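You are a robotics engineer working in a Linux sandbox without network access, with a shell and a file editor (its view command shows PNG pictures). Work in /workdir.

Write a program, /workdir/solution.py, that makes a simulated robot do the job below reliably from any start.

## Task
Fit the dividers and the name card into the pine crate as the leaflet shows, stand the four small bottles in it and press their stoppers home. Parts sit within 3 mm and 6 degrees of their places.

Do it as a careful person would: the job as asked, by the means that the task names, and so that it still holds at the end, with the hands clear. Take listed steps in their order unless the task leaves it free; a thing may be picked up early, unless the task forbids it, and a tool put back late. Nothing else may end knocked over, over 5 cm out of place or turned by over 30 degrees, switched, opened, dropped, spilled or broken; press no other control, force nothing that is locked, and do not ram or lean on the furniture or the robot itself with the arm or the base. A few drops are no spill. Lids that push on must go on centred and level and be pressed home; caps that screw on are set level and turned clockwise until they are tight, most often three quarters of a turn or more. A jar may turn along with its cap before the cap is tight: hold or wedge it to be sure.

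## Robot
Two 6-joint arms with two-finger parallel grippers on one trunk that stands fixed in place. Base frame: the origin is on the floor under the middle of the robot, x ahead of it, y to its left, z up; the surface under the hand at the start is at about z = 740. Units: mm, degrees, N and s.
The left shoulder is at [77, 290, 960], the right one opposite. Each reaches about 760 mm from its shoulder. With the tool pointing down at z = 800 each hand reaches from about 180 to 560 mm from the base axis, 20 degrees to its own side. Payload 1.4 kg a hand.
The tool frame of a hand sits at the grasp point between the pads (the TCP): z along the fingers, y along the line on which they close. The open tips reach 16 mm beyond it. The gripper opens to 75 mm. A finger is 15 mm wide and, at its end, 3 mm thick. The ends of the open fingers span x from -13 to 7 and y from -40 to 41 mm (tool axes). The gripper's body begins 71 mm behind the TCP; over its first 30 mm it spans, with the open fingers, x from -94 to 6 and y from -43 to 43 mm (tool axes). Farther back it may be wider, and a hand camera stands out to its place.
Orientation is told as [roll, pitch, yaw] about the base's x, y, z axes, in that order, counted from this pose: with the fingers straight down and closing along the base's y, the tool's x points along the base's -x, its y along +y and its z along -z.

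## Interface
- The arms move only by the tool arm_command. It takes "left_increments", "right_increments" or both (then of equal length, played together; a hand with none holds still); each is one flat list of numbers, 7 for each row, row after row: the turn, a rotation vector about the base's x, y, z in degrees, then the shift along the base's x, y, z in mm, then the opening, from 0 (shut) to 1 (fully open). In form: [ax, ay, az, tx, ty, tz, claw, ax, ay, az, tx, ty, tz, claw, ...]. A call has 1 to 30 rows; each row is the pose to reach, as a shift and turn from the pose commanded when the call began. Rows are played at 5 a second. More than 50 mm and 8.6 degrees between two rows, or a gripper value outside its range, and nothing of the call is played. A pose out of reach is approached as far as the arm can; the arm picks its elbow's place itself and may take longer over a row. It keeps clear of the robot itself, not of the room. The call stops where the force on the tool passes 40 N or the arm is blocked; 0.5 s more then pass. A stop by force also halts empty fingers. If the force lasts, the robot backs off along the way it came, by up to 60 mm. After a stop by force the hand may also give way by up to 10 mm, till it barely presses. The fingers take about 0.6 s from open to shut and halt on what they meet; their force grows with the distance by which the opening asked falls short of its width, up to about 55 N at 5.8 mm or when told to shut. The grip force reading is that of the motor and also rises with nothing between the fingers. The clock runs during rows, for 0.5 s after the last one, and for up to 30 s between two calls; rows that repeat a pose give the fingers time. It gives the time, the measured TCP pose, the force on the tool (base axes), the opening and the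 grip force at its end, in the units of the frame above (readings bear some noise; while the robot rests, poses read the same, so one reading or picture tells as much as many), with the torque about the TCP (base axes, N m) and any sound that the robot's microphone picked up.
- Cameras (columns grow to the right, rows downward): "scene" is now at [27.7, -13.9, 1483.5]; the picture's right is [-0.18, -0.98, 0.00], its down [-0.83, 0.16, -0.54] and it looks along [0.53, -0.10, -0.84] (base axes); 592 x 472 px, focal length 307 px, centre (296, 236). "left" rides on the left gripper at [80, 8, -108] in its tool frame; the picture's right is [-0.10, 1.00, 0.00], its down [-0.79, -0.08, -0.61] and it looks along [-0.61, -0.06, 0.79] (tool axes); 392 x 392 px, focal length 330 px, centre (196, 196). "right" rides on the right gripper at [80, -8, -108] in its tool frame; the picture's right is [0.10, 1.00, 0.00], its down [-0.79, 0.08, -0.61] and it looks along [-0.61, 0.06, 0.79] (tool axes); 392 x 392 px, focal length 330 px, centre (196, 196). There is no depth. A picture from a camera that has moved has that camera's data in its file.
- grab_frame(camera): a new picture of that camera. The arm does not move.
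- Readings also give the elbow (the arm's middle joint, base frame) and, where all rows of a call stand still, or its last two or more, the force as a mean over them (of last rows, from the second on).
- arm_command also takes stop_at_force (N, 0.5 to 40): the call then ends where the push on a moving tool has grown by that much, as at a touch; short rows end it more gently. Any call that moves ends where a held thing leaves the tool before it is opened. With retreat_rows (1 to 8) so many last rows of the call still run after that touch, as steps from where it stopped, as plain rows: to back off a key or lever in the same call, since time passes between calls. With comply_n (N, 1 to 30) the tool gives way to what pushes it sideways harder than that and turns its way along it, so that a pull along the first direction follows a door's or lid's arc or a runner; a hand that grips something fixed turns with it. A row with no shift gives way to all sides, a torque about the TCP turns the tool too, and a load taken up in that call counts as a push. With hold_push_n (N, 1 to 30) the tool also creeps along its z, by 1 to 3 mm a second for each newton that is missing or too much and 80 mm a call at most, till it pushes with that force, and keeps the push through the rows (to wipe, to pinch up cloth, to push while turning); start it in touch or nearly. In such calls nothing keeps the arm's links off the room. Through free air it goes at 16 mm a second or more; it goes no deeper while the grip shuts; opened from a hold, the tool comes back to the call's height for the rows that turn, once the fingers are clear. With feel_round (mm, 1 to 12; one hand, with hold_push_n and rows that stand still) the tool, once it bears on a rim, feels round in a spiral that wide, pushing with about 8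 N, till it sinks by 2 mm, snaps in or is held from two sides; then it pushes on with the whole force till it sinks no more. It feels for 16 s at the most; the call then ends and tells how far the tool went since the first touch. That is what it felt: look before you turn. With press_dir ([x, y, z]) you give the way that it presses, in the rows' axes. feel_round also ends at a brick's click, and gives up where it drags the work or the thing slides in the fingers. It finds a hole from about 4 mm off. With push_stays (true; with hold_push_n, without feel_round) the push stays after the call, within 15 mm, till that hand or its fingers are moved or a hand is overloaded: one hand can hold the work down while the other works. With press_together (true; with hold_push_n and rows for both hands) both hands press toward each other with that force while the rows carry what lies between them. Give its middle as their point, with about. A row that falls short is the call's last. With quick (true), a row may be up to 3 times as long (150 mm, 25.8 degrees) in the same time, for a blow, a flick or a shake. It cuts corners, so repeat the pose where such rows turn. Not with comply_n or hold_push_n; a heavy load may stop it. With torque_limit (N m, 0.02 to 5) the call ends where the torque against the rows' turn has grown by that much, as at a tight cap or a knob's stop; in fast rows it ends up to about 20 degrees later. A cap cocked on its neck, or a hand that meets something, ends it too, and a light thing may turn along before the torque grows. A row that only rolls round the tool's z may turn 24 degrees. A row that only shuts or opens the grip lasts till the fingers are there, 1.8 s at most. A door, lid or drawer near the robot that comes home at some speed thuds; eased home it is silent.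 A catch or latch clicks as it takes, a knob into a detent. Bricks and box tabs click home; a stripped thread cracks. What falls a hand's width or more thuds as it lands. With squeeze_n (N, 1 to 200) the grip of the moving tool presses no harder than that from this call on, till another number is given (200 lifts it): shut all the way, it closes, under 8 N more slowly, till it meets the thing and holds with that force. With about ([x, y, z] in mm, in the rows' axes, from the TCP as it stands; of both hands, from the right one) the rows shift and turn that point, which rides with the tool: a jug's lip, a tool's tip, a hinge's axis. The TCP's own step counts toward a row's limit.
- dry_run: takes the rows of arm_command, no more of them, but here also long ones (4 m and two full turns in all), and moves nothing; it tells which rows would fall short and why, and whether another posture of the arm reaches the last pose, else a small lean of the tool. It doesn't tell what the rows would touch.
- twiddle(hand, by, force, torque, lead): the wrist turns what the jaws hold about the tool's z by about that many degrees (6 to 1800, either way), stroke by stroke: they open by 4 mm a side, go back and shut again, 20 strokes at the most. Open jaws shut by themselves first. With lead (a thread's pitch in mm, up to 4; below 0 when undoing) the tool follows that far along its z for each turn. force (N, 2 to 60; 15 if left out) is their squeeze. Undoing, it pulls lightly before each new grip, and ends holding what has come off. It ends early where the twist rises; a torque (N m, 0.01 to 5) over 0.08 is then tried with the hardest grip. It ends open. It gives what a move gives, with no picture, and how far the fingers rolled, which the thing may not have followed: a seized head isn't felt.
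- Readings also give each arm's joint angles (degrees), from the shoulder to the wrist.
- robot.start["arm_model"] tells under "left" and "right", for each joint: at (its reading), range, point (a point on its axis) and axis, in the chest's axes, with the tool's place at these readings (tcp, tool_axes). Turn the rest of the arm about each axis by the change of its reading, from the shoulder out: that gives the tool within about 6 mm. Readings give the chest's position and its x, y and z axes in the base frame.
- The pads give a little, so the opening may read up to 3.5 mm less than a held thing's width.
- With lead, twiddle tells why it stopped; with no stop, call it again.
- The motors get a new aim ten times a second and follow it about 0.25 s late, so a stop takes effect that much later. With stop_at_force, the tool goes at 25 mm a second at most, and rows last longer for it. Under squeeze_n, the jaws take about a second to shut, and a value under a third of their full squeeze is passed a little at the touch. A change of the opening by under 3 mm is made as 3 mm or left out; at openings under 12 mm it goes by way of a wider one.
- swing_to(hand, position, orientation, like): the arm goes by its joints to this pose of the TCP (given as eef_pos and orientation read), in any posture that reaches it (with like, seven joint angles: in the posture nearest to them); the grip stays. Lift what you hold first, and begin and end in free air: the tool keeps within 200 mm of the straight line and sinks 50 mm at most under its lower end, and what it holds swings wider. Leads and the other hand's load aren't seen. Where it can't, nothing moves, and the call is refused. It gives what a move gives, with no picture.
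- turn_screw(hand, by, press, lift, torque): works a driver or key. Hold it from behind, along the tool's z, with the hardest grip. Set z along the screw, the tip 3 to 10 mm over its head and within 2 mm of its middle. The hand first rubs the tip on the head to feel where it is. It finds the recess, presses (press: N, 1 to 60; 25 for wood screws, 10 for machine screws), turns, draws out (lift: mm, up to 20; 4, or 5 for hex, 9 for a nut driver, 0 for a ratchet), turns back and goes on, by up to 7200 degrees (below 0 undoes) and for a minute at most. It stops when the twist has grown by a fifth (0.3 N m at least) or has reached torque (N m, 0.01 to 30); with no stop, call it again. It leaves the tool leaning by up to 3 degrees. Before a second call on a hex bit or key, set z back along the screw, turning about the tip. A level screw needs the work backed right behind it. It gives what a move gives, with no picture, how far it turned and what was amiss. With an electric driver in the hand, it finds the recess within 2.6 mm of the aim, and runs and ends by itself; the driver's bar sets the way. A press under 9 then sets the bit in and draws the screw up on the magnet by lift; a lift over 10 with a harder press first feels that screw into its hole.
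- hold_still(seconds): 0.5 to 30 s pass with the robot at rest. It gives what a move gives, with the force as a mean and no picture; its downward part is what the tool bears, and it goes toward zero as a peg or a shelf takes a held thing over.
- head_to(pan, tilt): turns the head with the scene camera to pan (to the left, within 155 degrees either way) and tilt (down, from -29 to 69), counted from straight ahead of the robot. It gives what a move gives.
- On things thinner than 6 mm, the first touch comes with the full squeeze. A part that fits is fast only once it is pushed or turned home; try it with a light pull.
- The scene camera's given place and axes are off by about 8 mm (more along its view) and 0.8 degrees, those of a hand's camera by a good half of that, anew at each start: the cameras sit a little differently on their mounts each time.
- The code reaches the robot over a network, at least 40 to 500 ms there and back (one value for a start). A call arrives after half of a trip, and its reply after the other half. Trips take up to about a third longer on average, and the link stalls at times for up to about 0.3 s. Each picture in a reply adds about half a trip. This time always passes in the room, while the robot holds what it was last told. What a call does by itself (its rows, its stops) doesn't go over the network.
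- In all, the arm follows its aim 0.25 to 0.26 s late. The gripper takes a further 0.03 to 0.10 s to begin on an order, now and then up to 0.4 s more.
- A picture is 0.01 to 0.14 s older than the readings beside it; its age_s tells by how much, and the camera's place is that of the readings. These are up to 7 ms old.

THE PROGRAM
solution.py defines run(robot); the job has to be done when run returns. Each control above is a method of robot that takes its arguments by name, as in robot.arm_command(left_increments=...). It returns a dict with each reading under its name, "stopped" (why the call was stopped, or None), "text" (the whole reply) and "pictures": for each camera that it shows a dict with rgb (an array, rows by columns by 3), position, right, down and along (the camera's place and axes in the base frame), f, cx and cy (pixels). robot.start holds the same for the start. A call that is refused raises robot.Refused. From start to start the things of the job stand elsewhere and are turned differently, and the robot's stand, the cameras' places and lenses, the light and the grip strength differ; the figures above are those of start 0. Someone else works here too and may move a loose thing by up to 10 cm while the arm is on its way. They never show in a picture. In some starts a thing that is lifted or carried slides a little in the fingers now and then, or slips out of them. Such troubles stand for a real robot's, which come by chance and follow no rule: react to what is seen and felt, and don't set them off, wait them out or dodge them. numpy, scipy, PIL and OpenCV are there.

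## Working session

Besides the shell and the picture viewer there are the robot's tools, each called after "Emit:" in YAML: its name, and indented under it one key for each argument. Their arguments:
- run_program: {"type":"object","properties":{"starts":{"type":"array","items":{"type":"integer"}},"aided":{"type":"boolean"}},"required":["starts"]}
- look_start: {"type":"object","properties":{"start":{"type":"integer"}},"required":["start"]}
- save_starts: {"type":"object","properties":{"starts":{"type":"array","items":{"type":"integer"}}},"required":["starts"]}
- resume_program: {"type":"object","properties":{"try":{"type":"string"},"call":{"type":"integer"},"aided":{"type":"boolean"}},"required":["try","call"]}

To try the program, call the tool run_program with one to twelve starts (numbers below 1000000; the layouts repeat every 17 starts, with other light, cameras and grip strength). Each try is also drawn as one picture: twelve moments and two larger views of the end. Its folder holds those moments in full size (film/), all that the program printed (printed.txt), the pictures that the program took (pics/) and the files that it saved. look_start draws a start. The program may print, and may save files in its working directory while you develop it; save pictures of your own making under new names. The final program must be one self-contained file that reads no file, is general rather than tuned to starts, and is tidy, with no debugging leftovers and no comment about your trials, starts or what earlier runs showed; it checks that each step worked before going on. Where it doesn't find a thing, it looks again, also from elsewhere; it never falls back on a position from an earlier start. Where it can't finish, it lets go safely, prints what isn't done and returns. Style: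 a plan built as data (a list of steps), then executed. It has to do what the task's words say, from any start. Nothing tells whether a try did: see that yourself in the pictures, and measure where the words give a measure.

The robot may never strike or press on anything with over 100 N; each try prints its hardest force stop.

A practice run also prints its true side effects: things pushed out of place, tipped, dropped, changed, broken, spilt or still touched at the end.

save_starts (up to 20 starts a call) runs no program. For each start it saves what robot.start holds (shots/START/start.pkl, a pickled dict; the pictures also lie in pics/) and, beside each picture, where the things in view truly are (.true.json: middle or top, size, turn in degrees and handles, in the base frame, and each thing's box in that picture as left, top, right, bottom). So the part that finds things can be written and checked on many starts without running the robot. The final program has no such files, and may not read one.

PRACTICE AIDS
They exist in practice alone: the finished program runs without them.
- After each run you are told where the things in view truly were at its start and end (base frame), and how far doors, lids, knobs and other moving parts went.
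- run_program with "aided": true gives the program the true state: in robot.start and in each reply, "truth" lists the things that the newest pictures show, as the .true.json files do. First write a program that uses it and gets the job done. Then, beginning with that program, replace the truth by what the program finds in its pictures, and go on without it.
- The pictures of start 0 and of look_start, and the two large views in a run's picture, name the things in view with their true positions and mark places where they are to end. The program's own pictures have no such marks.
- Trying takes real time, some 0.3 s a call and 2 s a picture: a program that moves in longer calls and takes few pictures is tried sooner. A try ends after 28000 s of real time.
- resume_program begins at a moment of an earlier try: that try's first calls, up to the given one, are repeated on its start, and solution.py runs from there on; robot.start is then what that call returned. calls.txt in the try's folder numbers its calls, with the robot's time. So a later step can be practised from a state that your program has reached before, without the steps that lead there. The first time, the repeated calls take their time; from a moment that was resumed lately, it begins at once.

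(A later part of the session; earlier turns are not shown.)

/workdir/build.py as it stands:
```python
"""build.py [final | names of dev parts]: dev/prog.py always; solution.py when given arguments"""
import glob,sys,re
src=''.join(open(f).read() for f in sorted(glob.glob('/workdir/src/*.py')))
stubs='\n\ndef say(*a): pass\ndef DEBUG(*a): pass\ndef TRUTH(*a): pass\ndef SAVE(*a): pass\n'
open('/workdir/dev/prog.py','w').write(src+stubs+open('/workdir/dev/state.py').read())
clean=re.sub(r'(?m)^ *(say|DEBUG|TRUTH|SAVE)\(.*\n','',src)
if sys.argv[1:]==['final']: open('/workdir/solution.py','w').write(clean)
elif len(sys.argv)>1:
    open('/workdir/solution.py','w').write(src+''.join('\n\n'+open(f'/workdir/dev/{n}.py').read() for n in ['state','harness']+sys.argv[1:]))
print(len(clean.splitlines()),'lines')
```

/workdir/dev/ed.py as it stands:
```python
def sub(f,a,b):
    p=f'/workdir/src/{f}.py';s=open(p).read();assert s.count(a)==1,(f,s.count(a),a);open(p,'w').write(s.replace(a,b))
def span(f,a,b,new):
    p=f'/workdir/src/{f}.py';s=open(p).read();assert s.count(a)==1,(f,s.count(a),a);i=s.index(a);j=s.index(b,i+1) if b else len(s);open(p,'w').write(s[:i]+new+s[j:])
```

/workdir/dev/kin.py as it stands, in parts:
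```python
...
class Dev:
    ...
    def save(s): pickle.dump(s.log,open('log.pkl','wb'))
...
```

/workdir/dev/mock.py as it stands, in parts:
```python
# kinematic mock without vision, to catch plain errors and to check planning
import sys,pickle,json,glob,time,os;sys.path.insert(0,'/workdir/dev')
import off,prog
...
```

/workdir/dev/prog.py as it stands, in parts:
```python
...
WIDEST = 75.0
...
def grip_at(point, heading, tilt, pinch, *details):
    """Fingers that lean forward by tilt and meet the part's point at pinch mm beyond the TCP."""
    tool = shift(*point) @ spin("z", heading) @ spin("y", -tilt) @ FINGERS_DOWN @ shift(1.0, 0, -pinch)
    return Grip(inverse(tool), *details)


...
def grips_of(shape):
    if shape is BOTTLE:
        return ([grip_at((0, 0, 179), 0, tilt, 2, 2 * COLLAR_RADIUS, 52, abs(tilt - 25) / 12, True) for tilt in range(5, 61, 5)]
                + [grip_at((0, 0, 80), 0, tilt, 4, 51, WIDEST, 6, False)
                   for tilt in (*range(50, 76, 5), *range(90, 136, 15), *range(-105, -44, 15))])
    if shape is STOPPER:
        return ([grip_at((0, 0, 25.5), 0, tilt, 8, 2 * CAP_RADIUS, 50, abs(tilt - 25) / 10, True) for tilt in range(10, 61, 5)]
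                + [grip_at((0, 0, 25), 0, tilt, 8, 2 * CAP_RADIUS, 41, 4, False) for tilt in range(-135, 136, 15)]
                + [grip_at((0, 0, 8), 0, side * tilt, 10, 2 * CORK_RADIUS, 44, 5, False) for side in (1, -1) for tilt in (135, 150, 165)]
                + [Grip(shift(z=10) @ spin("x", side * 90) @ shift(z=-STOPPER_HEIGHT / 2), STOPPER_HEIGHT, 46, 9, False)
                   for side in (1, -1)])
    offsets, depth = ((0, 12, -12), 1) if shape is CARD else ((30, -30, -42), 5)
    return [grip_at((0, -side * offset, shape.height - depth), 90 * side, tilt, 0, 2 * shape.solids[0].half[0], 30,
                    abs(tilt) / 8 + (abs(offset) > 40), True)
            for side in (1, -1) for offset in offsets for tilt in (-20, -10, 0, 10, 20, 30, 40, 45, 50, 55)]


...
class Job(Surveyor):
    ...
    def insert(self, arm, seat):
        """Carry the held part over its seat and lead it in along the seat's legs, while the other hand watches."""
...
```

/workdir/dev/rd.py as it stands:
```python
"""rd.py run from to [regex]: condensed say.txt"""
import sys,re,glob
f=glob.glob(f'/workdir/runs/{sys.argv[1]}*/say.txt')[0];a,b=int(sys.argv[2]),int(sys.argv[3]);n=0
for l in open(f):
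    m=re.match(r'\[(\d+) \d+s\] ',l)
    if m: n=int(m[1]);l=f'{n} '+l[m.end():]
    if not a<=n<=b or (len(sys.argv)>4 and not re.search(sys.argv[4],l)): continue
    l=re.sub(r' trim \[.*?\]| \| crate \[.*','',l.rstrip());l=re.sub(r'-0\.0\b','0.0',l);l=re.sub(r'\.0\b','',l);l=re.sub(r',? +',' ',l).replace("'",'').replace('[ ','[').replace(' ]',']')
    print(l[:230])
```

```bash
cd /workdir && python3 - <<'EOF'
import sys; sys.path.insert(0,'/workdir/dev')
from ed import *
sub('g_grasps','''                + [grip_at((0, 0, 80), 0, tilt, 4, 51, WIDEST, 6, False)
                   for tilt in (*range(50, 76, 5), *range(90, 136, 15), *range(-105, -44, 15))])''',
'''                + [grip_at((0, 0, 80), 0, tilt, 4, 51, WIDEST, 6 if 0 < tilt < 90 else 14, False)
                   for tilt in (*range(50, 76, 5), *range(90, 136, 15), *range(-105, -44, 15))])''')
EOF
python3 build.py; cd dev; (OMP_NUM_THREADS=1 python3 mock.py 9 10 16 11 > /tmp/c1 2>&1 & OMP_NUM_THREADS=1 python3 mock.py 6 14 2 15 > /tmp/c2 2>&1; wait); cat /tmp/c1 /tmp/c2 | cut -c1-330; ls ../runs/022_start130/st ../runs/022_start128/st | grep step | tr '\n' ' '; echo /workdir/runs/022_start130/st/297_step.pkl > resume.txt; cd ..; python3 build.py x_try
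```

```text
2165 lines
The crate is complete.
9 lo l0:39 10 | sh l10:29 9 | na l0:27 9 | st r20:14>[ 415. -170.] 10 9 | bo l40:38 9 9 | bo r35:39 9 9 | bo r35:35 8 7 | bo r65^90:16>[ 520. -305.] | bo r25:39 8 8 | st l25:33 9 | st r30:32 10 | st r30:32 10 | st r25:31 10 7 8 || 425 calls 808 47
The crate is complete.
10 lo l0:39 10 | sh l10:33 9 | na l0:27 9 | bo l45:38 9 9 | bo r40:40 9 9 | bo l55:38 9 9 | bo r55^90:26>[ 490. -120.] | bo r35:36 8 8 | st l25:32 10 | st r35:32 10 | st l35:31 10 | st r25:32 10 7 8 || 402 calls 763 43
The crate is complete.
16 lo l0:39 10 | sh l10:33 9 | na l0:27 9 | bo l25:40 9 9 | bo r40:40 9 9 | bo l60:36 9 8 | bo r65^90:25>[ 520. -270.] | bo r35:36 8 8 | st l25:33 10 | st l25:33 10 | st r35:22 10 | st r25:31 10 7 8 || 399 calls 754 41
The crate is complete.
11 lo l0:39 10 | sh l0:34 9 | na l0:27 9 | bo l25:41 9 9 | bo l25:40 9 8 | bo l20:41 9 8 | bo l55:36 9 8 | st l35:19 10 | st l25:33 10 | st l35:27 10 | st r40:29 10 8 8 || 382 calls 742 57
The crate is complete.
6 lo l0:39 10 | sh l10:24 9 | na l10:25 9 | bo l25:42 9 9 | bo l40:37 9 8 | bo l60:37 9 8 | bo r50^90:26>[ 600. -110.] | bo l60:35 9 8 | st l25:33 10 | st l25:33 10 | st l25:33 10 | st r135^180:13>[383. -18.]93 | st r60^90:13 10 8 8 || 424 calls 841 90
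The crate is complete.
14 lo l45:29 10 | sh l50:17 tw[4.2 0.3 1.6] 9 | na l30:25 9 | bo r55:38 9 8 | bo r45:39 9 9 | bo r45:39 9 8 | bo r35:39 8 8 | st l45:30 10 | st r40:30 10 | st r40:31 10 | st r30:32 10 7 8 || 384 calls 714 34
The crate is complete.
2 lo l20:34 10 | sh l40:14 tw[-5.   0.4 -2.3] 9 | na l0:27 9 | bo l45:39 9 9 | bo r60:36 9 8 | bo r60:33 8 8 | bo r50^90:26>[485. -55.] | bo l35:38 8 7 | st l40:30 10 | st l50:21 10 | st r25:33>[425. -25.] | st l25:33 10 | st r45:28 9 8 8 || 420 calls 802 46
The crate is complete.
15 lo l30:33 9 | sh l40:14 tw[-5.   0.4 -2.3] 9 | na l0:27 8 | bo l40:40 10 9 | bo l50:36 9 7 | bo l55:37 8 8 | bo r55:37 8 8 | st l35:32 10 | st l35:32 10 | st l30:32 10 | st l45:30 9 8 8 || 383 calls 729 34
000_step.pkl 026_step.pkl 063_step.pkl 095_step.pkl 133_step.pkl 146_step.pkl 158_step.pkl 170_step.pkl 237_step.pkl 285_step.pkl 357_step.pkl 435_step.pkl 463_step.pkl 472_step.pkl 501_step.pkl 509_step.pkl 538_step.pkl 546_step.pkl 553_step.pkl 563_step.pkl 569_step.pkl 574_step.pkl 579_step.pkl 584_step.pkl 000_step.pkl 027_step.pkl 057_step.pkl 085_step.pkl 114_step.pkl 120_step.pkl 164_step.pkl 245_step.pkl 287_step.pkl 294_step.pkl 297_step.pkl 298_step.pkl 299_step.pkl 300_step.pkl 301_step.pkl 302_step.pkl 2165 lines
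```

Emit:
resume_program:
  try: "022_start130"
  call: 297

```text
start 130: the program ran to its end; ended at 1387 s after 310 calls; force stops 0; side effects: none; picture: runs/023_start130/film.png
truly, at the start (base frame, mm): long divider middle [415.0, 420.0, 786.0], turned -90.0 degrees; short divider middle [505.0, 420.0, 786.0], turned -90.0 degrees; name card middle [335.0, 420.0, 775.0], turned -90.0 degrees; small rhubarb wine bottle middle [326.0, 64.0, 844.0], turned 36.0 degrees; small rhubarb wine bottle middle [482.0, 41.0, 844.0], turned 140.0 degrees; small rhubarb wine bottle middle [527.0, -146.0, 844.0], turned 34.0 degrees; small rhubarb wine bottle middle [379.0, -51.0, 844.0], turned 174.0 degrees; cork stopper middle [277.0, -85.0, 764.0], turned -71.0 degrees; cork stopper middle [309.0, -194.0, 764.0], turned -47.0 degrees; cork stopper middle [315.0, 181.0, 764.0], turned 85.0 degrees; cork stopper middle [457.0, -241.0, 755.0], turned 163.0 degrees; pine bottle crate middle [430.0, 190.0, 784.0], turned -90.0 degrees; green work board middle [435.0, 190.0, 752.0], turned -90.0 degrees
truly, at the end (base frame, mm): long divider middle [436.0, 190.0, 794.0], turned 90.0 degrees; short divider middle [435.0, 190.0, 794.0], turned 180.0 degrees; name card middle [365.0, 191.0, 820.0], turned -90.0 degrees; small rhubarb wine bottle middle [465.0, 223.0, 852.0], turned 66.0 degrees; small rhubarb wine bottle middle [466.0, 158.0, 852.0], turned 111.0 degrees; small rhubarb wine bottle middle [405.0, 156.0, 852.0], turned 76.0 degrees; small rhubarb wine bottle middle [407.0, 226.0, 852.0], turned -146.0 degrees; cork stopper middle [465.0, 223.0, 945.0], turned 9.0 degrees; cork stopper middle [466.0, 158.0, 945.0], turned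 54.0 degrees; cork stopper middle [405.0, 156.0, 945.0], turned 82.0 degrees; cork stopper middle [407.0, 226.0, 945.0], turned 172.0 degrees
Trouble in 'stand the front right bottle in the crate': the bottle is not where it was seen
Trouble in 'stand the front right bottle in the crate': the bottle is not where it was seen
Trouble in 'stand the front right bottle in the crate': the bottle is not where it was seen
The crate is complete.
calls 311 sim 1387.2 real 764 cpu 86
```

```bash
cd /workdir && python3 dev/rd.py 023_start130 297 400 'plan|gauge .bottle. n|TROUBLE|survey None ..array..5|closed|lifted|down|look' | cut -c1-190 | head -40; ls runs/023_start130/dbg | head -12 | tr '\n' ' '
```

```text
298 plan bottle [588. -21. 774.] 90 right tilt 135 [-2. 0. 76.] lean 90 score 13 (array([357. 44. 776.]) 90)
303 TROUBLE the bottle is not where it was seen
304 plan bottle [588. -21. 774.] 90 right tilt 135 [-2. 0. 76.] lean 90 score 13 (array([357. 44. 776.]) 90)
311 TROUBLE the bottle is not where it was seen
312 plan bottle [588. -21. 774.] 90 right tilt 135 [-2. 0. 76.] lean 90 score 13 (array([357. 44. 776.]) 90)
319 TROUBLE the bottle is not where it was seen
320 plan bottle [588. -21. 774.] 90 right tilt 135 [-2. 0. 76.] lean 90 score 13 (array([357. 44. 776.]) 90)
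327 closed 50 lag [-0.14 0.41 1.17] off [0.12 -0.05 -0.12 1.09 -0.3 0.64]
328 lifted 50 [-0.64 -0.5 -4.]
335 down lag [-0.67 -0.27 0.53]
336 down lag [0.35 -0.05 1.32]
337 down lag [0.6 -0.4 3.42]
341 plan bottle [440. -4. 774.] 90 right tilt 70 [-4. 0. 80.] lean 90 score 15 (array([560. -122. 749.]) 0)
347 closed 50 lag [-0.42 0.15 0.59] off [-0.23 -0.02 -0.05 -0.64 0.04 0.42]
348 lifted 50 [-0.95 -0.52 -1.51]
355 down lag [0.26 -0.01 -0.62]
356 down lag [0.6 0.27 0.79]
357 down lag [1.64 1.01 3.68]
361 plan bottle [561. -122. 844.] 0 left tilt 55 [-2. 0. 179.] lean 0 score 36 direct
367 closed 26.2 lag [0.06 -0.15 1.09] off [0.22 -0.06 -0.07 0.86 -0.51 0.67]
368 lifted 26.2 [0.85 -0.29 0.75]
372 look right 39 0.86 [49. -310. 180.]
301.jpg 306.jpg 308.jpg 315.jpg 317.jpg 323.jpg 325.jpg 329.jpg 333.jpg 343.jpg 345.jpg 349.jpg 
```

```bash
cd /workdir && ls && ls runs | tail -20 && wc -l src/* && cat dev/resume.txt && ls runs/023_start130/dbg | head -50
```

```text
__pycache__
build.py
dev
k0.py
pics
runs
shots
solution.py
src
start0
tab.py
v
020_start120
020_start121
020_start122
020_start123
020_start124
020_start125
021_start120
022_start126
022_start127
022_start128
022_start129
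022_start130
022_start131
022_start132
022_start133
022_start134
022_start135
022_start136
022_start137
023_start130
   159 src/a_geometry.py
   168 src/b_shapes.py
   167 src/c_arm.py
   204 src/d_vision.py
   164 src/e1_room.py
   183 src/e2_finding.py
   149 src/f_rig.py
   131 src/g_grasps.py
   259 src/h_survey.py
   519 src/i_job.py
    93 src/j_plan.py
  2196 total
/workdir/runs/022_start130/st/297_step.pkl
301.jpg
306.jpg
308.jpg
315.jpg
317.jpg
323.jpg
325.jpg
329.jpg
333.jpg
343.jpg
345.jpg
349.jpg
353.jpg
363.jpg
365.jpg
369.jpg
376.jpg
380.jpg
389.jpg
393.jpg
399.jpg
404.jpg
414.jpg
417.jpg
419.jpg
423.jpg
436.jpg
440.jpg
442.jpg
446.jpg
451.jpg
454.jpg
457.jpg
464.jpg
476.jpg
478.jpg
483.jpg
489.jpg
492.jpg
495.jpg
502.jpg
513.jpg
515.jpg
519.jpg
527.jpg
531.jpg
534.jpg
541.jpg
568.jpg
570.jpg
```

```bash
cd /workdir && cat src/i_job.py
```

```text
# ------------------------------------------------------------------------ handling parts

Seat = namedtuple("Seat", "name shape pose legs")  # pose: in the crate's frame
Leg = namedtuple("Leg", "action point")  # a stage of the way in; point: the part's offset from its seat
# How far (three turns, three shifts) a part may be from where it is thought to be
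STANDING_PLAY, RACK_PLAY, LYING_PLAY = (0.7, 0.7, 0.1, 8, 8, 4), (0.7, 2, 1.5, 5, 5, 3), (3, 3, 8, 8, 8, 4)
GRIP_PLAY, SEATED_PLAY = (1.5, 3, 1.5, 3, 0.8, 3), (1, 1, 0.7, 2, 2, 2.5)
FLOOR_PLAY, HOST_PLAY = (0.2, 0.2, 0.1, 2.5, 2.5, 0.2), (0.2, 0.2, 0.1, 0.5, 0.5, 0.2)
TOLERANCE, LEAN_TOLERANCE = 2.6, 5.0  # what the job allows, less the error of measuring
FINE = (1.5, 1.5, 1.5, 1.8, 1.8, 2.0, 2.0, 2.2)  # how near its place a bottle is to be, try by try, before the job goes on
CAUGHT = 4.3  # a part that stays this far above where it was sent rests on something
FEELING = [(0, 0), (0, 1.2), (0, -1.2), (1.2, 0), (-1.2, 0)]  # sideways offsets tried in turn at an edge
PRESSING = (12, 19, 24, 28, 33)  # rising forces on a stopper
TIP, TIP_GAP = (5, 0, 16), 13.0  # the edge of the fingers that presses, and how far apart they are then


def corners_of(shape):
    """The points of a part that lead the way into its seat."""
    half = shape.solids[0].half
    return np.array([(0, 0, 0)] if shape.solids[0].round else [(0, -half[1], 0), (0, half[1], 0)])


def emptied(arm):
    """Whether the fingers have lost what they held."""
    return arm.opening < 0.3 * arm.held.grasp.grip.width


class Job(Surveyor):
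    """Takes the parts and brings them to their seats."""

    def __init__(self, robot):
        super().__init__(robot)
        self.scouted = self.unchanged = False  # the crate's surroundings were searched; nothing was touched since the review

    def occupant(self, seat):
        return next((thing for thing in self.room.things if thing.seat == seat.name), None)

    def host(self, seat):
        """What the seat belongs to: for a stopper the bottle, else the crate."""
        if seat.shape is not STOPPER:
            return self.crate
        return min(self.all_of(BOTTLE), key=lambda thing: norm(place_of(thing.pose) - place_of(self.crate.pose @ seat.pose)))

    def place(self, seat):
        return self.host(seat).pose @ (shift(z=BOTTLE_HEIGHT - CORK_LENGTH) if seat.shape is STOPPER else seat.pose)

    def offset(self, seat):
        """The way from the seat's part to where it should be."""
        return apply(self.place(seat), [(0, 0, seat.shape.height / 2)])[0] - self.occupant(seat).middle

    def fitted(self, seat):
        """Whether the seat's part was seen to sit right. A bottle is left alone while its stopper is loose."""
        thing = self.occupant(seat)
        if not thing or thing.doubt:
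            return False
        if seat.shape is STOPPER:
            return thing.snapped or norm(self.offset(seat)) < 2 * TOLERANCE
        if any(s.seat and not s.snapped and norm((s.middle - thing.middle)[:2]) < 20 for s in self.all_of(STOPPER)):
            return True
        return norm(self.offset(seat)) < TOLERANCE and lean_of(inverse(self.place(seat)) @ thing.pose) < LEAN_TOLERANCE

    def pressed(self, seat):
        return bool(self.occupant(seat)) and self.occupant(seat).snapped

    def reviewed(self, *_):
        return self.unchanged

    def cleared(self):
        return all(self.parked(arm) and not arm.held for arm in self.arms)

    def cramped(self):
        """The loose stoppers that would be hard to get at beside a crate full of bottles."""
        near = [stopper for stopper in self.loose(STOPPER) if norm(stopper.middle - place_of(self.crate.pose)) < 150]
        self.room.things.append(Thing("bottles", FOUR_BOTTLES, self.crate.pose))
        cramped = [stopper for stopper in near if rate_grips(self.room, stopper, stopper.pose, LIFT, True)[0].max() < AT_EASE + 6]
        self.room.things.pop()
        return cramped

    def stoppers_at_hand(self):
        too_late = any(bottle.seat for bottle in self.all_of(BOTTLE))
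        return too_late or (self.scouted or len(self.all_of(STOPPER)) == 4) and not self.cramped()

    def free_stoppers(self):
        """Move those stoppers aside that stand too near the crate."""
        if len(self.all_of(STOPPER)) < 4:
            self.search(STOPPER, within=160)
        self.scouted = False
        for stopper in self.cramped():
            grasp = plan_relay(self.room, stopper, None)
            if np.isfinite(grasp.score):
                say('plan', 'stopper', stopper.middle.round(), 0, grasp.arm.side, 'tilt', round(lean_of(grasp.grip.pose @ spin('x', 180))), 0, 'lean', 0, 'score', round(grasp.score), (place_of(grasp.place).round(), 0))
                self.take(stopper, grasp, LIFT)
                self.set_down(grasp.arm, grasp.place)
        self.scouted = True

    def fit_part(self, seat):
        """Bring a part to the seat and measure how it sits. One that seems to sit badly gets a second look first."""
        thing = self.occupant(seat)
        if thing:
            self.inspect(seat, self.arms)
            if thing.doubt:
                self.forget(thing)
                raise Trouble(f"the {thing.name} is not in its seat")
        if not thing or seat.shape is not BOTTLE and not self.fitted(seat):
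            arm = self.fetch(seat)
            self.insert(arm, seat)
            self.inspect(seat, [arm] if seat.shape is BOTTLE else [])
        allowance = np.zeros(3)
        for tries, limit in enumerate(FINE):
            if seat.shape is not BOTTLE or self.occupant(seat).doubt or norm(self.offset(seat)) < limit:
                return
            self.inspect(seat, [self.adjust(seat, self.offset(seat) + allowance)])
            allowance += self.offset(seat) / (tries + 3)

    def fetch(self, seat):
        """Get a part for the seat into a hand, by way of a free spot if need be. Gives that arm."""
        for arm in self.arms:
            if arm.held:
                self.check_grip(arm)
                return arm
        for _ in range(6):
            thing, grasp, direct = self.choose(seat)
            self.take(thing, grasp, seat.legs[0].point[2] + 8 if thing.seat else LIFT)
            self.survey(self.overview(), BOTTLE)
            if direct:
                return grasp.arm
            self.set_down(grasp.arm, grasp.place)
        raise Trouble("no part came within reach")

    def choose(self, seat):
        """The thing to move next for this seat, its grasp, and whether that leads to the seat itself."""
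        room, shape = self.room, seat.shape
        if shape is BOTTLE and len(self.all_of(shape)) < 4 or shape is STOPPER and not (self.loose(shape) or self.occupant(seat)):
            self.search(shape, 4 if shape is BOTTLE else len(self.all_of(shape)) + 1)
        front = place_of(self.crate.pose) - 130 * X
        things = [self.occupant(seat)] if self.occupant(seat) else self.loose(shape)
        options = []
        for thing in sorted(things, key=lambda thing: 10 * lean_of(thing.pose) + norm(place_of(thing.pose) - front)):
            rise = seat.legs[0].point[2] + 10
            source = rate_grips(room, thing, thing.pose, rise if thing.seat else LIFT, not thing.seat)
            target = rate_grips(room, thing, self.place(seat), rise, False)
            grasp = best_grasp(room, thing, source, target, True)
            options.append((grasp.score + 10 + 10 * thing.moves, thing, grasp, True, target))
            if grasp.score > AT_EASE:
                break
        if options and grasp.score <= AT_EASE:
            for _, thing, _, _, target in [option for option in options if shape in NAMES and not option[1].seat]:
                relay = plan_relay(room, thing, target)
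                options.append((relay.score, thing, relay, False, None))
            for bottle in self.loose(BOTTLE):
                if shape not in NAMES and norm(bottle.middle - place_of(self.place(seat))) < 190 and not bottle.moves:
                    relay = plan_relay(room, bottle, None)
                    options.append((min(relay.score, AT_EASE) - norm(bottle.middle - front) / 100, bottle, relay, False, None))
        score, thing, grasp, direct, _ = max(options, key=lambda option: option[0], default=(-np.inf, *[None] * 4))
        if not np.isfinite(score):
            for thing in self.loose(shape):
                self.forget(thing)
            raise Trouble("found no part that could be brought there")
        say('plan', thing.name, thing.middle.round(), round(lean_of(thing.pose)), grasp.arm.side, 'tilt', round(lean_of(grasp.grip.pose @ spin('x', 180))), place_of(inverse(grasp.grip.pose)).round(), 'lean', round(lean_of(grasp.pick)), 'score', round(grasp.score), 'direct' if direct else (place_of(grasp.place).round(), round(lean_of(grasp.place))))
        return thing, grasp, direct

    def take(self, thing, grasp, lift):
        """Close in on the part under the eye of the hand's camera, grip it and lift it."""
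        arm, grip = grasp.arm, grasp.grip
        relation = inverse(thing.pose) @ grasp.pick @ inverse(grip.pose)
        arm.nudge = np.eye(4)

        def station(back):
            return within_reach(arm, thing.pose @ relation @ shift(z=-back))

        self.set_fingers(arm, grip.opening)
        postures, views = arm.solve(np.array([station(STANDOFF), station(0), shift(z=lift) @ station(0)])), []
        self.travel(arm, *postures)
        arm.claim = list(postures)
        for reach, back in ((14, 22), (4, 0)):
            views.append(self.view(arm))
            self.confirm(thing, views, reach)
            self.settle(arm, station(back), within=1.2 + back / 5, shake=1)
        arm.claim = []
        self.set_fingers(arm, 0, rows=8, squeeze=FULL_SQUEEZE if thing.shape in NAMES else LIGHT_SQUEEZE)
        say('closed', arm.opening, 'lag', self.lag(arm), 'off', difference(inverse(arm.tool()) @ thing.pose, inverse(relation)))
        if not 0.3 * grip.width < arm.opening < grip.width + 6:
            self.abandon(arm, thing)
            raise Trouble(f"the fingers missed the {thing.name}")
        thing.grasp, thing.moves, thing.doubt = grasp._replace(pick=thing.pose @ relation @ grip.pose), thing.moves + 1, 1
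        thing.origin, self.unchanged = thing.origin if thing.seat else thing.pose, False
        arm.held, arm.grip = thing, grip.pose.copy()
        arm.grip[:3, 3] += (place_of(inverse(arm.tool()) @ thing.pose) - place_of(inverse(relation))) * (1, 0, 1)
        arm.weight = BOTTLE_WEIGHT * (thing.shape is BOTTLE)
        self.glide(arm, [within_reach(arm, shift(z=lift) @ arm.tool(arm.goal))], pitch=3, shake=1, calm=0.7)
        say('lifted', arm.opening, self.lag(arm))
        if self.lag(arm)[2] < -13:
            self.lower(arm)
            raise Trouble(f"the {thing.name} is stuck")
        self.set_fingers(arm, 0)
        self.check_grip(arm)

    def confirm(self, thing, views, reach):
        """Measure the part that a hand closes in on; give it up if it should show and does not.

        Where a stopper is hidden from that hand's camera, the other hand looks at it.
        """
        arm, screens = views[-1].arm, self.room.solids([thing])
        play = RACK_PLAY if thing.shape not in NAMES else LYING_PLAY if 45 < lean_of(thing.pose) < 135 else STANDING_PLAY
        hidden = thing.shape is STOPPER and bool(Solids(screens).hide(place_of(views[-1].pose), thing.middle[None])[0])
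        if hidden:
            self.look_at(self.room.other(arm), landmarks(STOPPER, thing.pose), (200, 330), [thing], elevation=50)
            views = [views[-1], self.view(self.room.other(arm))]
            if not views[-1].shows(thing.middle[None], Solids(screens))[0]:
                return
        view, found = views[-1], self.gauge(views, {thing: play}, reach, by_crate=hidden)
        TRUTH(self, thing)
        if found and (thing.shape is not STOPPER or weigh_stopper(view, view.arm.tint, thing.pose, 2, screens).score > 0.35):
            return
        self.abandon(arm, thing)
        if thing.shape is STOPPER:
            self.survey(view, STOPPER)
        raise Trouble(f"the {thing.name} is not where it was seen")

    def abandon(self, arm, thing):
        """Take the hand well away from a part that it could not get; only then is the part's place forgotten."""
        thing.doubt, arm.claim = 4, []
        self.withdraw(arm)
        self.park(arm)
        if not thing.seat:
            self.forget(thing)

    def check_grip(self, arm):
        """Make sure that the hand has its part, and see how it holds it."""
        if emptied(arm):
            raise Trouble(f"the {arm.held.name} slipped out")
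        self.gauge([self.view(arm)], {arm.held: GRIP_PLAY}, 6, by_crate=False)
        TRUTH(self, arm.held)

    def forget(self, thing):
        """Give up a part that is not at its place. Bottles and stoppers are searched for; a plate may be in its rack."""
        self.lost.append(thing.middle)
        thing.seat, thing.pose = None, thing.origin
        if thing.shape in NAMES:
            self.room.things.remove(thing)

    def insert(self, arm, seat):
        """Carry the held part over its seat and lead it in along the seat's legs, while the other hand watches."""
        thing, host, observer = arm.held, self.host(seat), self.room.other(arm)
        relation = inverse(host.pose) @ thing.grasp.place
        hover = np.add(seat.legs[0].point, 10 * UP)

        def goal(point):
            return host.pose @ shift(*point) @ relation

        thing.seat = None
        self.travel(arm, arm.solve(goal(hover) @ inverse(arm.grip)))
        thing.seat, self.heard, eyes = seat.name, "", []
        tool = goal((0, 0, 0)) @ inverse(arm.grip)
        arm.claim = list(arm.solve(np.array([tool, tool @ shift(z=-STANDOFF)])))
        for tries_left in (2, 1, 0):
            self.watch(observer, seat, arm.tool() @ arm.grip, eyes + [place_of(arm.tool() @ arm.mount)])
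            eyes.append(place_of(observer.tool() @ observer.mount))
            try:
                self.measure(arm, seat, steady=False)
                for leg in seat.legs:
                    leg.action(self, arm, seat, functools.partial(goal, leg.point))
                break
            except Trouble as trouble:
                say('RETRY', trouble)
                if emptied(arm):
                    raise
                rise = place_of(goal(hover))[2] - place_of(arm.tool(arm.goal) @ arm.grip)[2]
                self.glide(arm, [within_reach(arm, shift(z=rise) @ arm.tool(arm.goal))], pitch=5, shake=1)
                if not tries_left:
                    thing.seat = None
                    raise
        self.release(arm)
        thing.snapped, arm.claim = "snap" in self.heard, []

    def adjust(self, seat, correction):
        """Lift a bottle just off the floor and set it down again, shifted by this much. Gives the arm."""
        thing = self.occupant(seat)
        source = rate_grips(self.room, thing, thing.pose, LIFT, True)
        grasp = best_grasp(self.room, thing, source, source, True)
        if not np.isfinite(grasp.score):
            raise Trouble(f"the {seat.name} is out of reach")
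        say('adjust', self.offset(seat), grasp.arm.side, 'tilt', round(lean_of(grasp.grip.pose @ spin('x', 180))))
        arm = grasp.arm
        self.take(thing, grasp, 8)
        tool = shift(*correction[:2]) @ thing.grasp.pick @ inverse(arm.grip)
        self.settle(arm, shift(z=5) @ tool, place_of(arm.grip), within=0.7)
        say('hover', self.lag(arm, place_of(arm.grip)), 'trim', arm.trim)
        self.land(arm, seat, lambda: shift(z=-1) @ tool @ arm.grip)
        self.release(arm)
        return arm

    def watch(self, arm, seat, pose, eyes):
        """Bring a hand's camera to where it sees the seat and the part at this pose."""
        host = self.host(seat)
        marks = [(0, 0, 191), (0, 0, 170), (0, 0, 140), (0, 0, 110)] * 2 if seat.shape is STOPPER else RIM_POINTS
        points = np.r_[landmarks(seat.shape, pose), apply(host.pose, marks)]
        distances = {BOTTLE: (270, 380), STOPPER: (210, 320)}.get(seat.shape, (220, 330))
        self.look_at(arm, points, distances, [host, self.occupant(seat)], eyes, 25 if seat.shape is STOPPER else 38)

    def look(self, seat):
        """Pictures of a seat from both hands, and for a bottle from the head too."""
        return [self.view(arm) for arm in self.arms] + ([self.overview()] if seat.shape is BOTTLE else [])

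    def measure(self, arm, seat, steady):
        """Measure the held part against its seat."""
        subjects = {arm.held: GRIP_PLAY, **({self.host(seat): HOST_PLAY} if seat.shape is STOPPER else {})}
        views = self.look(seat)
        if not self.gauge(views, subjects, 5 if steady else 9, steady=steady):
            self.find_in_hand(arm, next(view for view in views if view.arm is not arm))
            if not self.gauge(views, subjects, 9):
                raise Trouble(f"the {arm.held.name} could not be made out")
        TRUTH(self, arm.held)

    def find_in_hand(self, arm, view):
        """Look from the side for a part that has swung or slid far in the fingers."""
        tool, screens, tried = arm.tool(), self.room.solids() + self.room.fixtures(), []
        for swing, across, along in itertools.product(range(-30, 31, 15), (0, -9, 9), (0, 9, 18)):
            grip = spin("y", swing) @ shift(across, 0, along) @ arm.grip
            term = Term(view, arm.held.shape, lambda x: (view.pose, tool @ motion(x) @ grip), screens)
            result = fit([term], (1, 6, 1, 6, 2, 6), 8)
            tried.append((result.count[0] * (result.support[0] > 0.6), motion(result.x) @ grip))
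        count, grip = max(tried, key=lambda entry: entry[0])
        say('find in hand', count, difference(grip, arm.grip))
        if count > 30:
            arm.grip = grip

    def aim(self, arm, seat, goal):
        """Bring the held part to its goal in free air, correcting by the cameras."""
        pivot, corners = place_of(arm.grip), corners_of(seat.shape)
        for _ in range(4):
            self.settle(arm, goal() @ inverse(arm.grip), pivot)
            self.measure(arm, seat, steady=True)
            off = apply(inverse(goal()) @ arm.tool() @ arm.grip, corners) - corners
            say('aim', off.round(1).tolist(), 'lag', self.lag(arm, pivot), 'trim', arm.trim)
            if norm(off[:, :2]).max() < 1.0:
                return
            if norm(off[:, :2]).max() > 3.5 and self.lag(arm, pivot)[2] > CAUGHT:
                raise Trouble(f"the {seat.name} came to rest on an edge")

    def pass_edge(self, arm, seat, goal):
        """Lower the held part past an edge. Where it catches, it is raised and tried a little to the side."""
        pivot, raised = place_of(arm.grip), []
        for sideways in FEELING:
            tool = goal() @ shift(*sideways) @ inverse(arm.grip)
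            self.glide(arm, [*(step @ tool for step in raised), tool], pitch=2.5, shake=1, calm=0.7, pivot=pivot)
            say('pass', 'lag', self.lag(arm, pivot), sideways)
            if self.lag(arm, pivot)[2] < CAUGHT:
                return
            raised = [shift(z=self.lag(arm, pivot)[2] + 4)]
        raise Trouble(f"the {seat.name} caught on an edge")

    def land(self, arm, seat, goal):
        """Lower the held part until it rests."""
        self.glide(arm, [goal() @ inverse(arm.grip)], pitch=2.5, shake=1, calm=0.7, pivot=place_of(arm.grip))
        say('land', 'lag', self.lag(arm, place_of(arm.grip)))

    def release(self, arm):
        """Let the ground take the weight, open the fingers and back off."""
        thing = arm.held
        if arm.weight:
            arm.weight, arm.trim = 0.0, np.zeros(3)
            self.glide(arm, [arm.tool(arm.goal)], calm=0.5, pivot=place_of(arm.grip))
        say('release', 'lag', self.lag(arm, place_of(arm.grip)))
        thing.pose, thing.doubt, arm.held = arm.tool() @ arm.grip, 1 if thing.seat else 4, None
        if thing.shape is BOTTLE and thing.seat:
            thing.pose = shift(*place_of(thing.pose)[:2], BOARD_Z + FLOOR_Z)
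        elif thing.shape in NAMES and not thing.seat:
            thing.pose = at_rest(self.room, thing.shape, thing.pose)
        arm.goal, arm.trim = arm.angles, np.zeros(3)
        self.play(arm, [arm.goal] * 2)
        self.set_fingers(arm, thing.grasp.grip.opening)
        self.glide(arm, [within_reach(arm, arm.tool(arm.goal) @ shift(z=-STANDOFF))], pitch=7, shake=1)

    def inspect(self, seat, movers):
        """Measure how the part sits, after these hands have gone to new viewpoints. Results that agree are averaged."""
        thing = self.occupant(seat)
        subjects = {thing: SEATED_PLAY, self.host(seat): HOST_PLAY} if seat.shape is STOPPER else {thing: SEATED_PLAY}
        subjects.update({bottle: FLOOR_PLAY for bottle in self.all_of(BOTTLE) if bottle.seat and seat.shape is BOTTLE})
        earlier = {part: part.pose for part in subjects if not part.doubt}
        for mover in movers:
            self.watch(mover, seat, thing.pose, [place_of(arm.tool() @ arm.mount) for arm in self.arms])
        if self.gauge(self.look(seat), subjects, 7):
            thing.doubt = 0
        for part, pose in earlier.items():
            if norm(place_of(part.pose) - place_of(pose)) < 2:
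                part.pose = between(pose, part.pose, 2)[0]
        TRUTH(self, *subjects)

    def review(self, seat):
        """Measure the bottles once more, now that their stoppers have been pressed."""
        self.inspect(seat, self.arms)
        self.unchanged = True

    def press(self, seat):
        """Push a stopper down until it snaps home. The finger tips stay apart, so that it cannot tip from under them."""
        thing = self.occupant(seat)
        arm, tool = thing.grasp.arm, thing.grasp.place @ inverse(thing.grasp.grip.pose)
        if norm(difference(arm.tool(), tool @ shift(z=-STANDOFF))) > 25:
            arm, tool = self.come_over(seat)
        spot = apply(thing.pose, [(0, 0, STOPPER_HEIGHT)])[0] + 1.5 * unit(tool[:3, 2] * (1, 1, 0))
        tool = shift(*(spot - apply(tool, [TIP])[0])) @ tool
        self.set_fingers(arm, TIP_GAP, rows=6)
        self.glide(arm, [shift(z=10) @ tool], shake=1)
        self.settle(arm, shift(z=4) @ tool, TIP, within=1.3)
        self.glide(arm, [shift(z=-1) @ tool], pitch=2, shake=1, calm=0.7, pivot=TIP)
        touch, give = joint_angles(arm.base, arm.aim), yielding(arm, arm.goal, TIP)
        self.heard, force = "", 0.0
        for limit in PRESSING:
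            try:
                self.play(arm, touch + np.outer([*np.linspace(force, limit, 6), limit], give))
            finally:
                force, thing.snapped = limit, "snap" in self.heard
            say('press', limit, 'lag', self.lag(arm, TIP), repr(self.heard))
            if thing.snapped:
                break
        self.play(arm, touch + np.outer([*np.linspace(force, 0, 6), 0], give))
        self.back_off(arm)
        if not thing.snapped:
            raise Trouble("the stopper did not snap home")

    def come_over(self, seat):
        """Bring the hand that can bear most steeply on a stopper near it, and measure the stopper. Gives arm and tool pose."""
        thing = self.occupant(seat)
        stances = [grip_at((0, 0, STOPPER_HEIGHT), 0, tilt, TIP[2], 0, TIP_GAP, tilt / 3, True) for tilt in range(20, 61, 5)]
        scores, poses = rate_grips(self.room, thing, thing.pose, LIFT, False, stances)
        i, k = np.unravel_index(np.argmax(scores), scores.shape)
        if not np.isfinite(scores[i, k]):
            raise Trouble(f"the {seat.name} is out of reach")
        arm, tool = self.arms[i], poses[i, k] @ inverse(stances[k].pose)
        say('plan', 'stopper', 'press', arm.side, 'tilt', round(lean_of(tool @ spin('x', 180))))
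        arm.nudge = np.eye(4)
        self.set_fingers(arm, WIDEST)
        self.travel(arm, *arm.solve(np.array([tool @ shift(z=-STANDOFF), tool])))
        thing.doubt, arm.claim = 1, [arm.solve(tool)]
        self.inspect(seat, [self.room.other(arm)])
        arm.claim = []
        if thing.doubt:
            raise Trouble(f"the {seat.name} could not be made out")
        return arm, tool

    def back_off(self, arm):
        """Take the hand away from what is under it: upward, or else backward."""
        tool = arm.tool(arm.goal)
        for way in (UP, unit(UP - tool[:3, 2]), -tool[:3, 2]):
            if joint_room(arm.solve(shift(*45 * way) @ tool)) > 0:
                return self.glide(arm, [shift(*45 * way) @ tool], pitch=6)

    def withdraw(self, arm):
        """Get an empty hand clear of what is near it."""
        if self.room.clearance(arm, arm.angles, alone=True)[0] < 20:
            if not arm.claw:
                self.set_fingers(arm, min(WIDEST, arm.opening + 20))
            self.back_off(arm)

    def lower(self, arm):
        """Let the held part down until it meets something, and let go of it."""
        pivot = place_of(arm.grip)
        while self.lag(arm, pivot)[2] < 3:
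            step = max(3, -self.lag(arm, pivot)[2])
            self.glide(arm, [shift(z=-step) @ arm.tool(arm.goal)], pitch=3, shake=1, calm=0.7, pivot=pivot)
            say('down', 'lag', self.lag(arm, pivot))
        self.release(arm)

    def set_down(self, arm, pose):
        """Put the held part down at this pose."""
        arm.nudge, arm.held.seat = np.eye(4), None
        self.travel(arm, arm.solve(shift(z=LIFT) @ pose @ inverse(arm.grip)))
        self.check_grip(arm)
        self.settle(arm, shift(z=6) @ pose @ inverse(arm.grip), place_of(arm.grip), within=2.5, shake=1)
        self.lower(arm)

    def put_away(self, arm):
        """Set the held part down where it came from, or at a free spot."""
        thing, row = arm.held, self.arms.index(arm)
        rests = [thing.origin] * (thing.shape in NAMES) + [shift(*spot) for spot in free_spots(self.room, thing, 8)]
        scores, poses = max((rate_grips(self.room, thing, rest, LIFT, False, [thing.grasp.grip]) for rest in rests),
                            key=lambda rated: rated[0][row, 0])
        if not np.isfinite(scores[row, 0]):
            raise Trouble(f"no place to put the {thing.name} down")
        self.set_down(arm, poses[row, 0])

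    def recover(self):
        """Put down what is held, bring the hands into the clear, and look at the table anew. A plate stays in the hand."""
        for arm in self.arms:
            thing, arm.claim = arm.held, []
            if thing and emptied(arm):
                thing.pose = thing.grasp.place if thing.seat else arm.tool() @ arm.grip
                arm.held, arm.weight = None, 0.0
                if not thing.seat:
                    self.forget(thing)
            if arm.held and thing.seat:
                self.lower(arm)
            elif arm.held and thing.shape in NAMES:
                self.put_away(arm)
            elif not arm.held and self.crate:
                self.withdraw(arm)
        self.clear()
        if self.crate:
            self.survey(self.overview(), BOTTLE, STOPPER)
            for bottle, seat in itertools.product(self.loose(BOTTLE), BOTTLE_SEATS):
                if not self.occupant(seat) and lean_of(bottle.pose) < 15 and norm((bottle.middle - place_of(self.place(seat)))[:2]) < 15:
                    bottle.seat, bottle.pose = seat.name, self.place(seat)

    def let_go(self):
        """Empty the hands: at a free spot, or else right where they are."""
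        for arm in self.arms:
            if arm.held:
                with contextlib.suppress(Trouble):
                    self.put_away(arm)
            if arm.held:
                self.lower(arm)

    def clear(self):
        for arm in self.arms:
            if not arm.held:
                self.park(arm)
```

```bash
cd /workdir && python3 -c "
from PIL import Image
ims=[Image.open(f'runs/023_start130/dbg/{n}.jpg') for n in (301,308,317,325)]
print([i.size for i in ims])
w=max(i.size[0] for i in ims);h=max(i.size[1] for i in ims)
o=Image.new('RGB',(2*w,2*h))
for k,i in enumerate(ims): o.paste(i,((k%2)*w,(k//2)*h))
o.thumbnail((1400,1400)); o.save('v/a.png')
" && python3 dev/rd.py 023_start130 296 335 | cut -c1-220
```

```text
[(784, 784), (1568, 784), (1568, 784), (1568, 784)]
297 ===== stand the front right bottle in the crate
298 survey None [(array([552. -109. 774.]) 90 0.68)]
298 plan bottle [588. -21. 774.] 90 right tilt 135 [-2. 0. 76.] lean 90 score 13 (array([357. 44. 776.]) 90)
301 gauge [bottle] n [[67]] sup [0.45] x [[0.5 -0.2 0.6 -3.8 -2.9 1.4]]
303 TROUBLE the bottle is not where it was seen
303 ===== stand the front right bottle in the crate
304 survey None [(array([553. -109. 774.]) 90 0.68)]
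304 survey None [(array([467. -223. 740.]) 0 1) (array([287. -69. 749.]) 0 1) (array([322. 196. 749.]) 0 1) (array([320. -177. 749.]) 0 0.96) (array([222. -201. 740.]) 0 0.71) (array([230. -239. 740.]) 0 0.59)]
304 plan bottle [588. -21. 774.] 90 right tilt 135 [-2. 0. 76.] lean 90 score 13 (array([357. 44. 776.]) 90)
306 gauge [bottle] n [[79]] sup [0.53] x [[1.9 -0.8 -1.5 -2.6 0.6 -1.3]]
308 gauge [bottle] n [[78 54]] sup [0.44] x [[0 0 -0.1 0.5 -0.2 0] [0.2 -0.1 -0.1 0.5 -0.4 -0.6]]
311 TROUBLE the bottle is not where it was seen
311 ===== stand the front right bottle in the crate
312 survey None [(array([552. -109. 774.]) 90 0.69)]
312 survey None [(array([467. -223. 740.]) 0 1) (array([287. -69. 749.]) 0 1) (array([322. 196. 749.]) 0 1) (array([320. -177. 749.]) 0 0.96) (array([227. -202. 740.]) 0 0.65) (array([231. -240. 740.]) 0 0.57)]
312 plan bottle [588. -21. 774.] 90 right tilt 135 [-2. 0. 76.] lean 90 score 13 (array([357. 44. 776.]) 90)
315 gauge [bottle] n [[70]] sup [0.47] x [[1.8 -0.8 -1.3 -3.7 -2.5 0]]
317 gauge [bottle] n [[71 62]] sup [0.44] x [[0 0 0.1 -0.4 0 0.2] [-0.1 0 0.2 -0.7 -0.6 0.6]]
319 TROUBLE the bottle is not where it was seen
319 ===== stand the front right bottle in the crate
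320 survey None [(array([553. -109. 774.]) 90 0.68)]
320 survey None [(array([467. -223. 740.]) 0 1) (array([287. -69. 749.]) 0 1) (array([322. 196. 749.]) 0 1) (array([320. -177. 749.]) 0 0.96) (array([230. -239. 740.]) 0 0.59) (array([225. -201. 740.]) 0 0.56)]
320 plan bottle [588. -21. 774.] 90 right tilt 135 [-2. 0. 76.] lean 90 score 13 (array([357. 44. 776.]) 90)
323 gauge [bottle] n [[67]] sup [0.46] x [[0.7 -0.3 -1.9 -4.5 -2.5 0.6]]
325 gauge [bottle] n [[66 72]] sup [0.45] x [[0 0 -0.1 0.4 -0.2 -0.4] [-0.3 0.1 -0.2 -0.4 -1.4 0.7]]
327 closed 50 lag [-0.14 0.41 1.17] off [0.12 -0.05 -0.12 1.09 -0.3 0.64]
328 lifted 50 [-0.64 -0.5 -4.]
329 gauge [bottle] n [[22]] sup [0.18] x [[-0.2 -0.5 -0.2 -1.2 0 0.9]]
330 survey None []
333 gauge [bottle] n [[24]] sup [0.2] x [[-0.4 -0.3 -0.4 -0.5 -0.3 -0.2]]
335 down lag [-0.67 -0.27 0.53]
```

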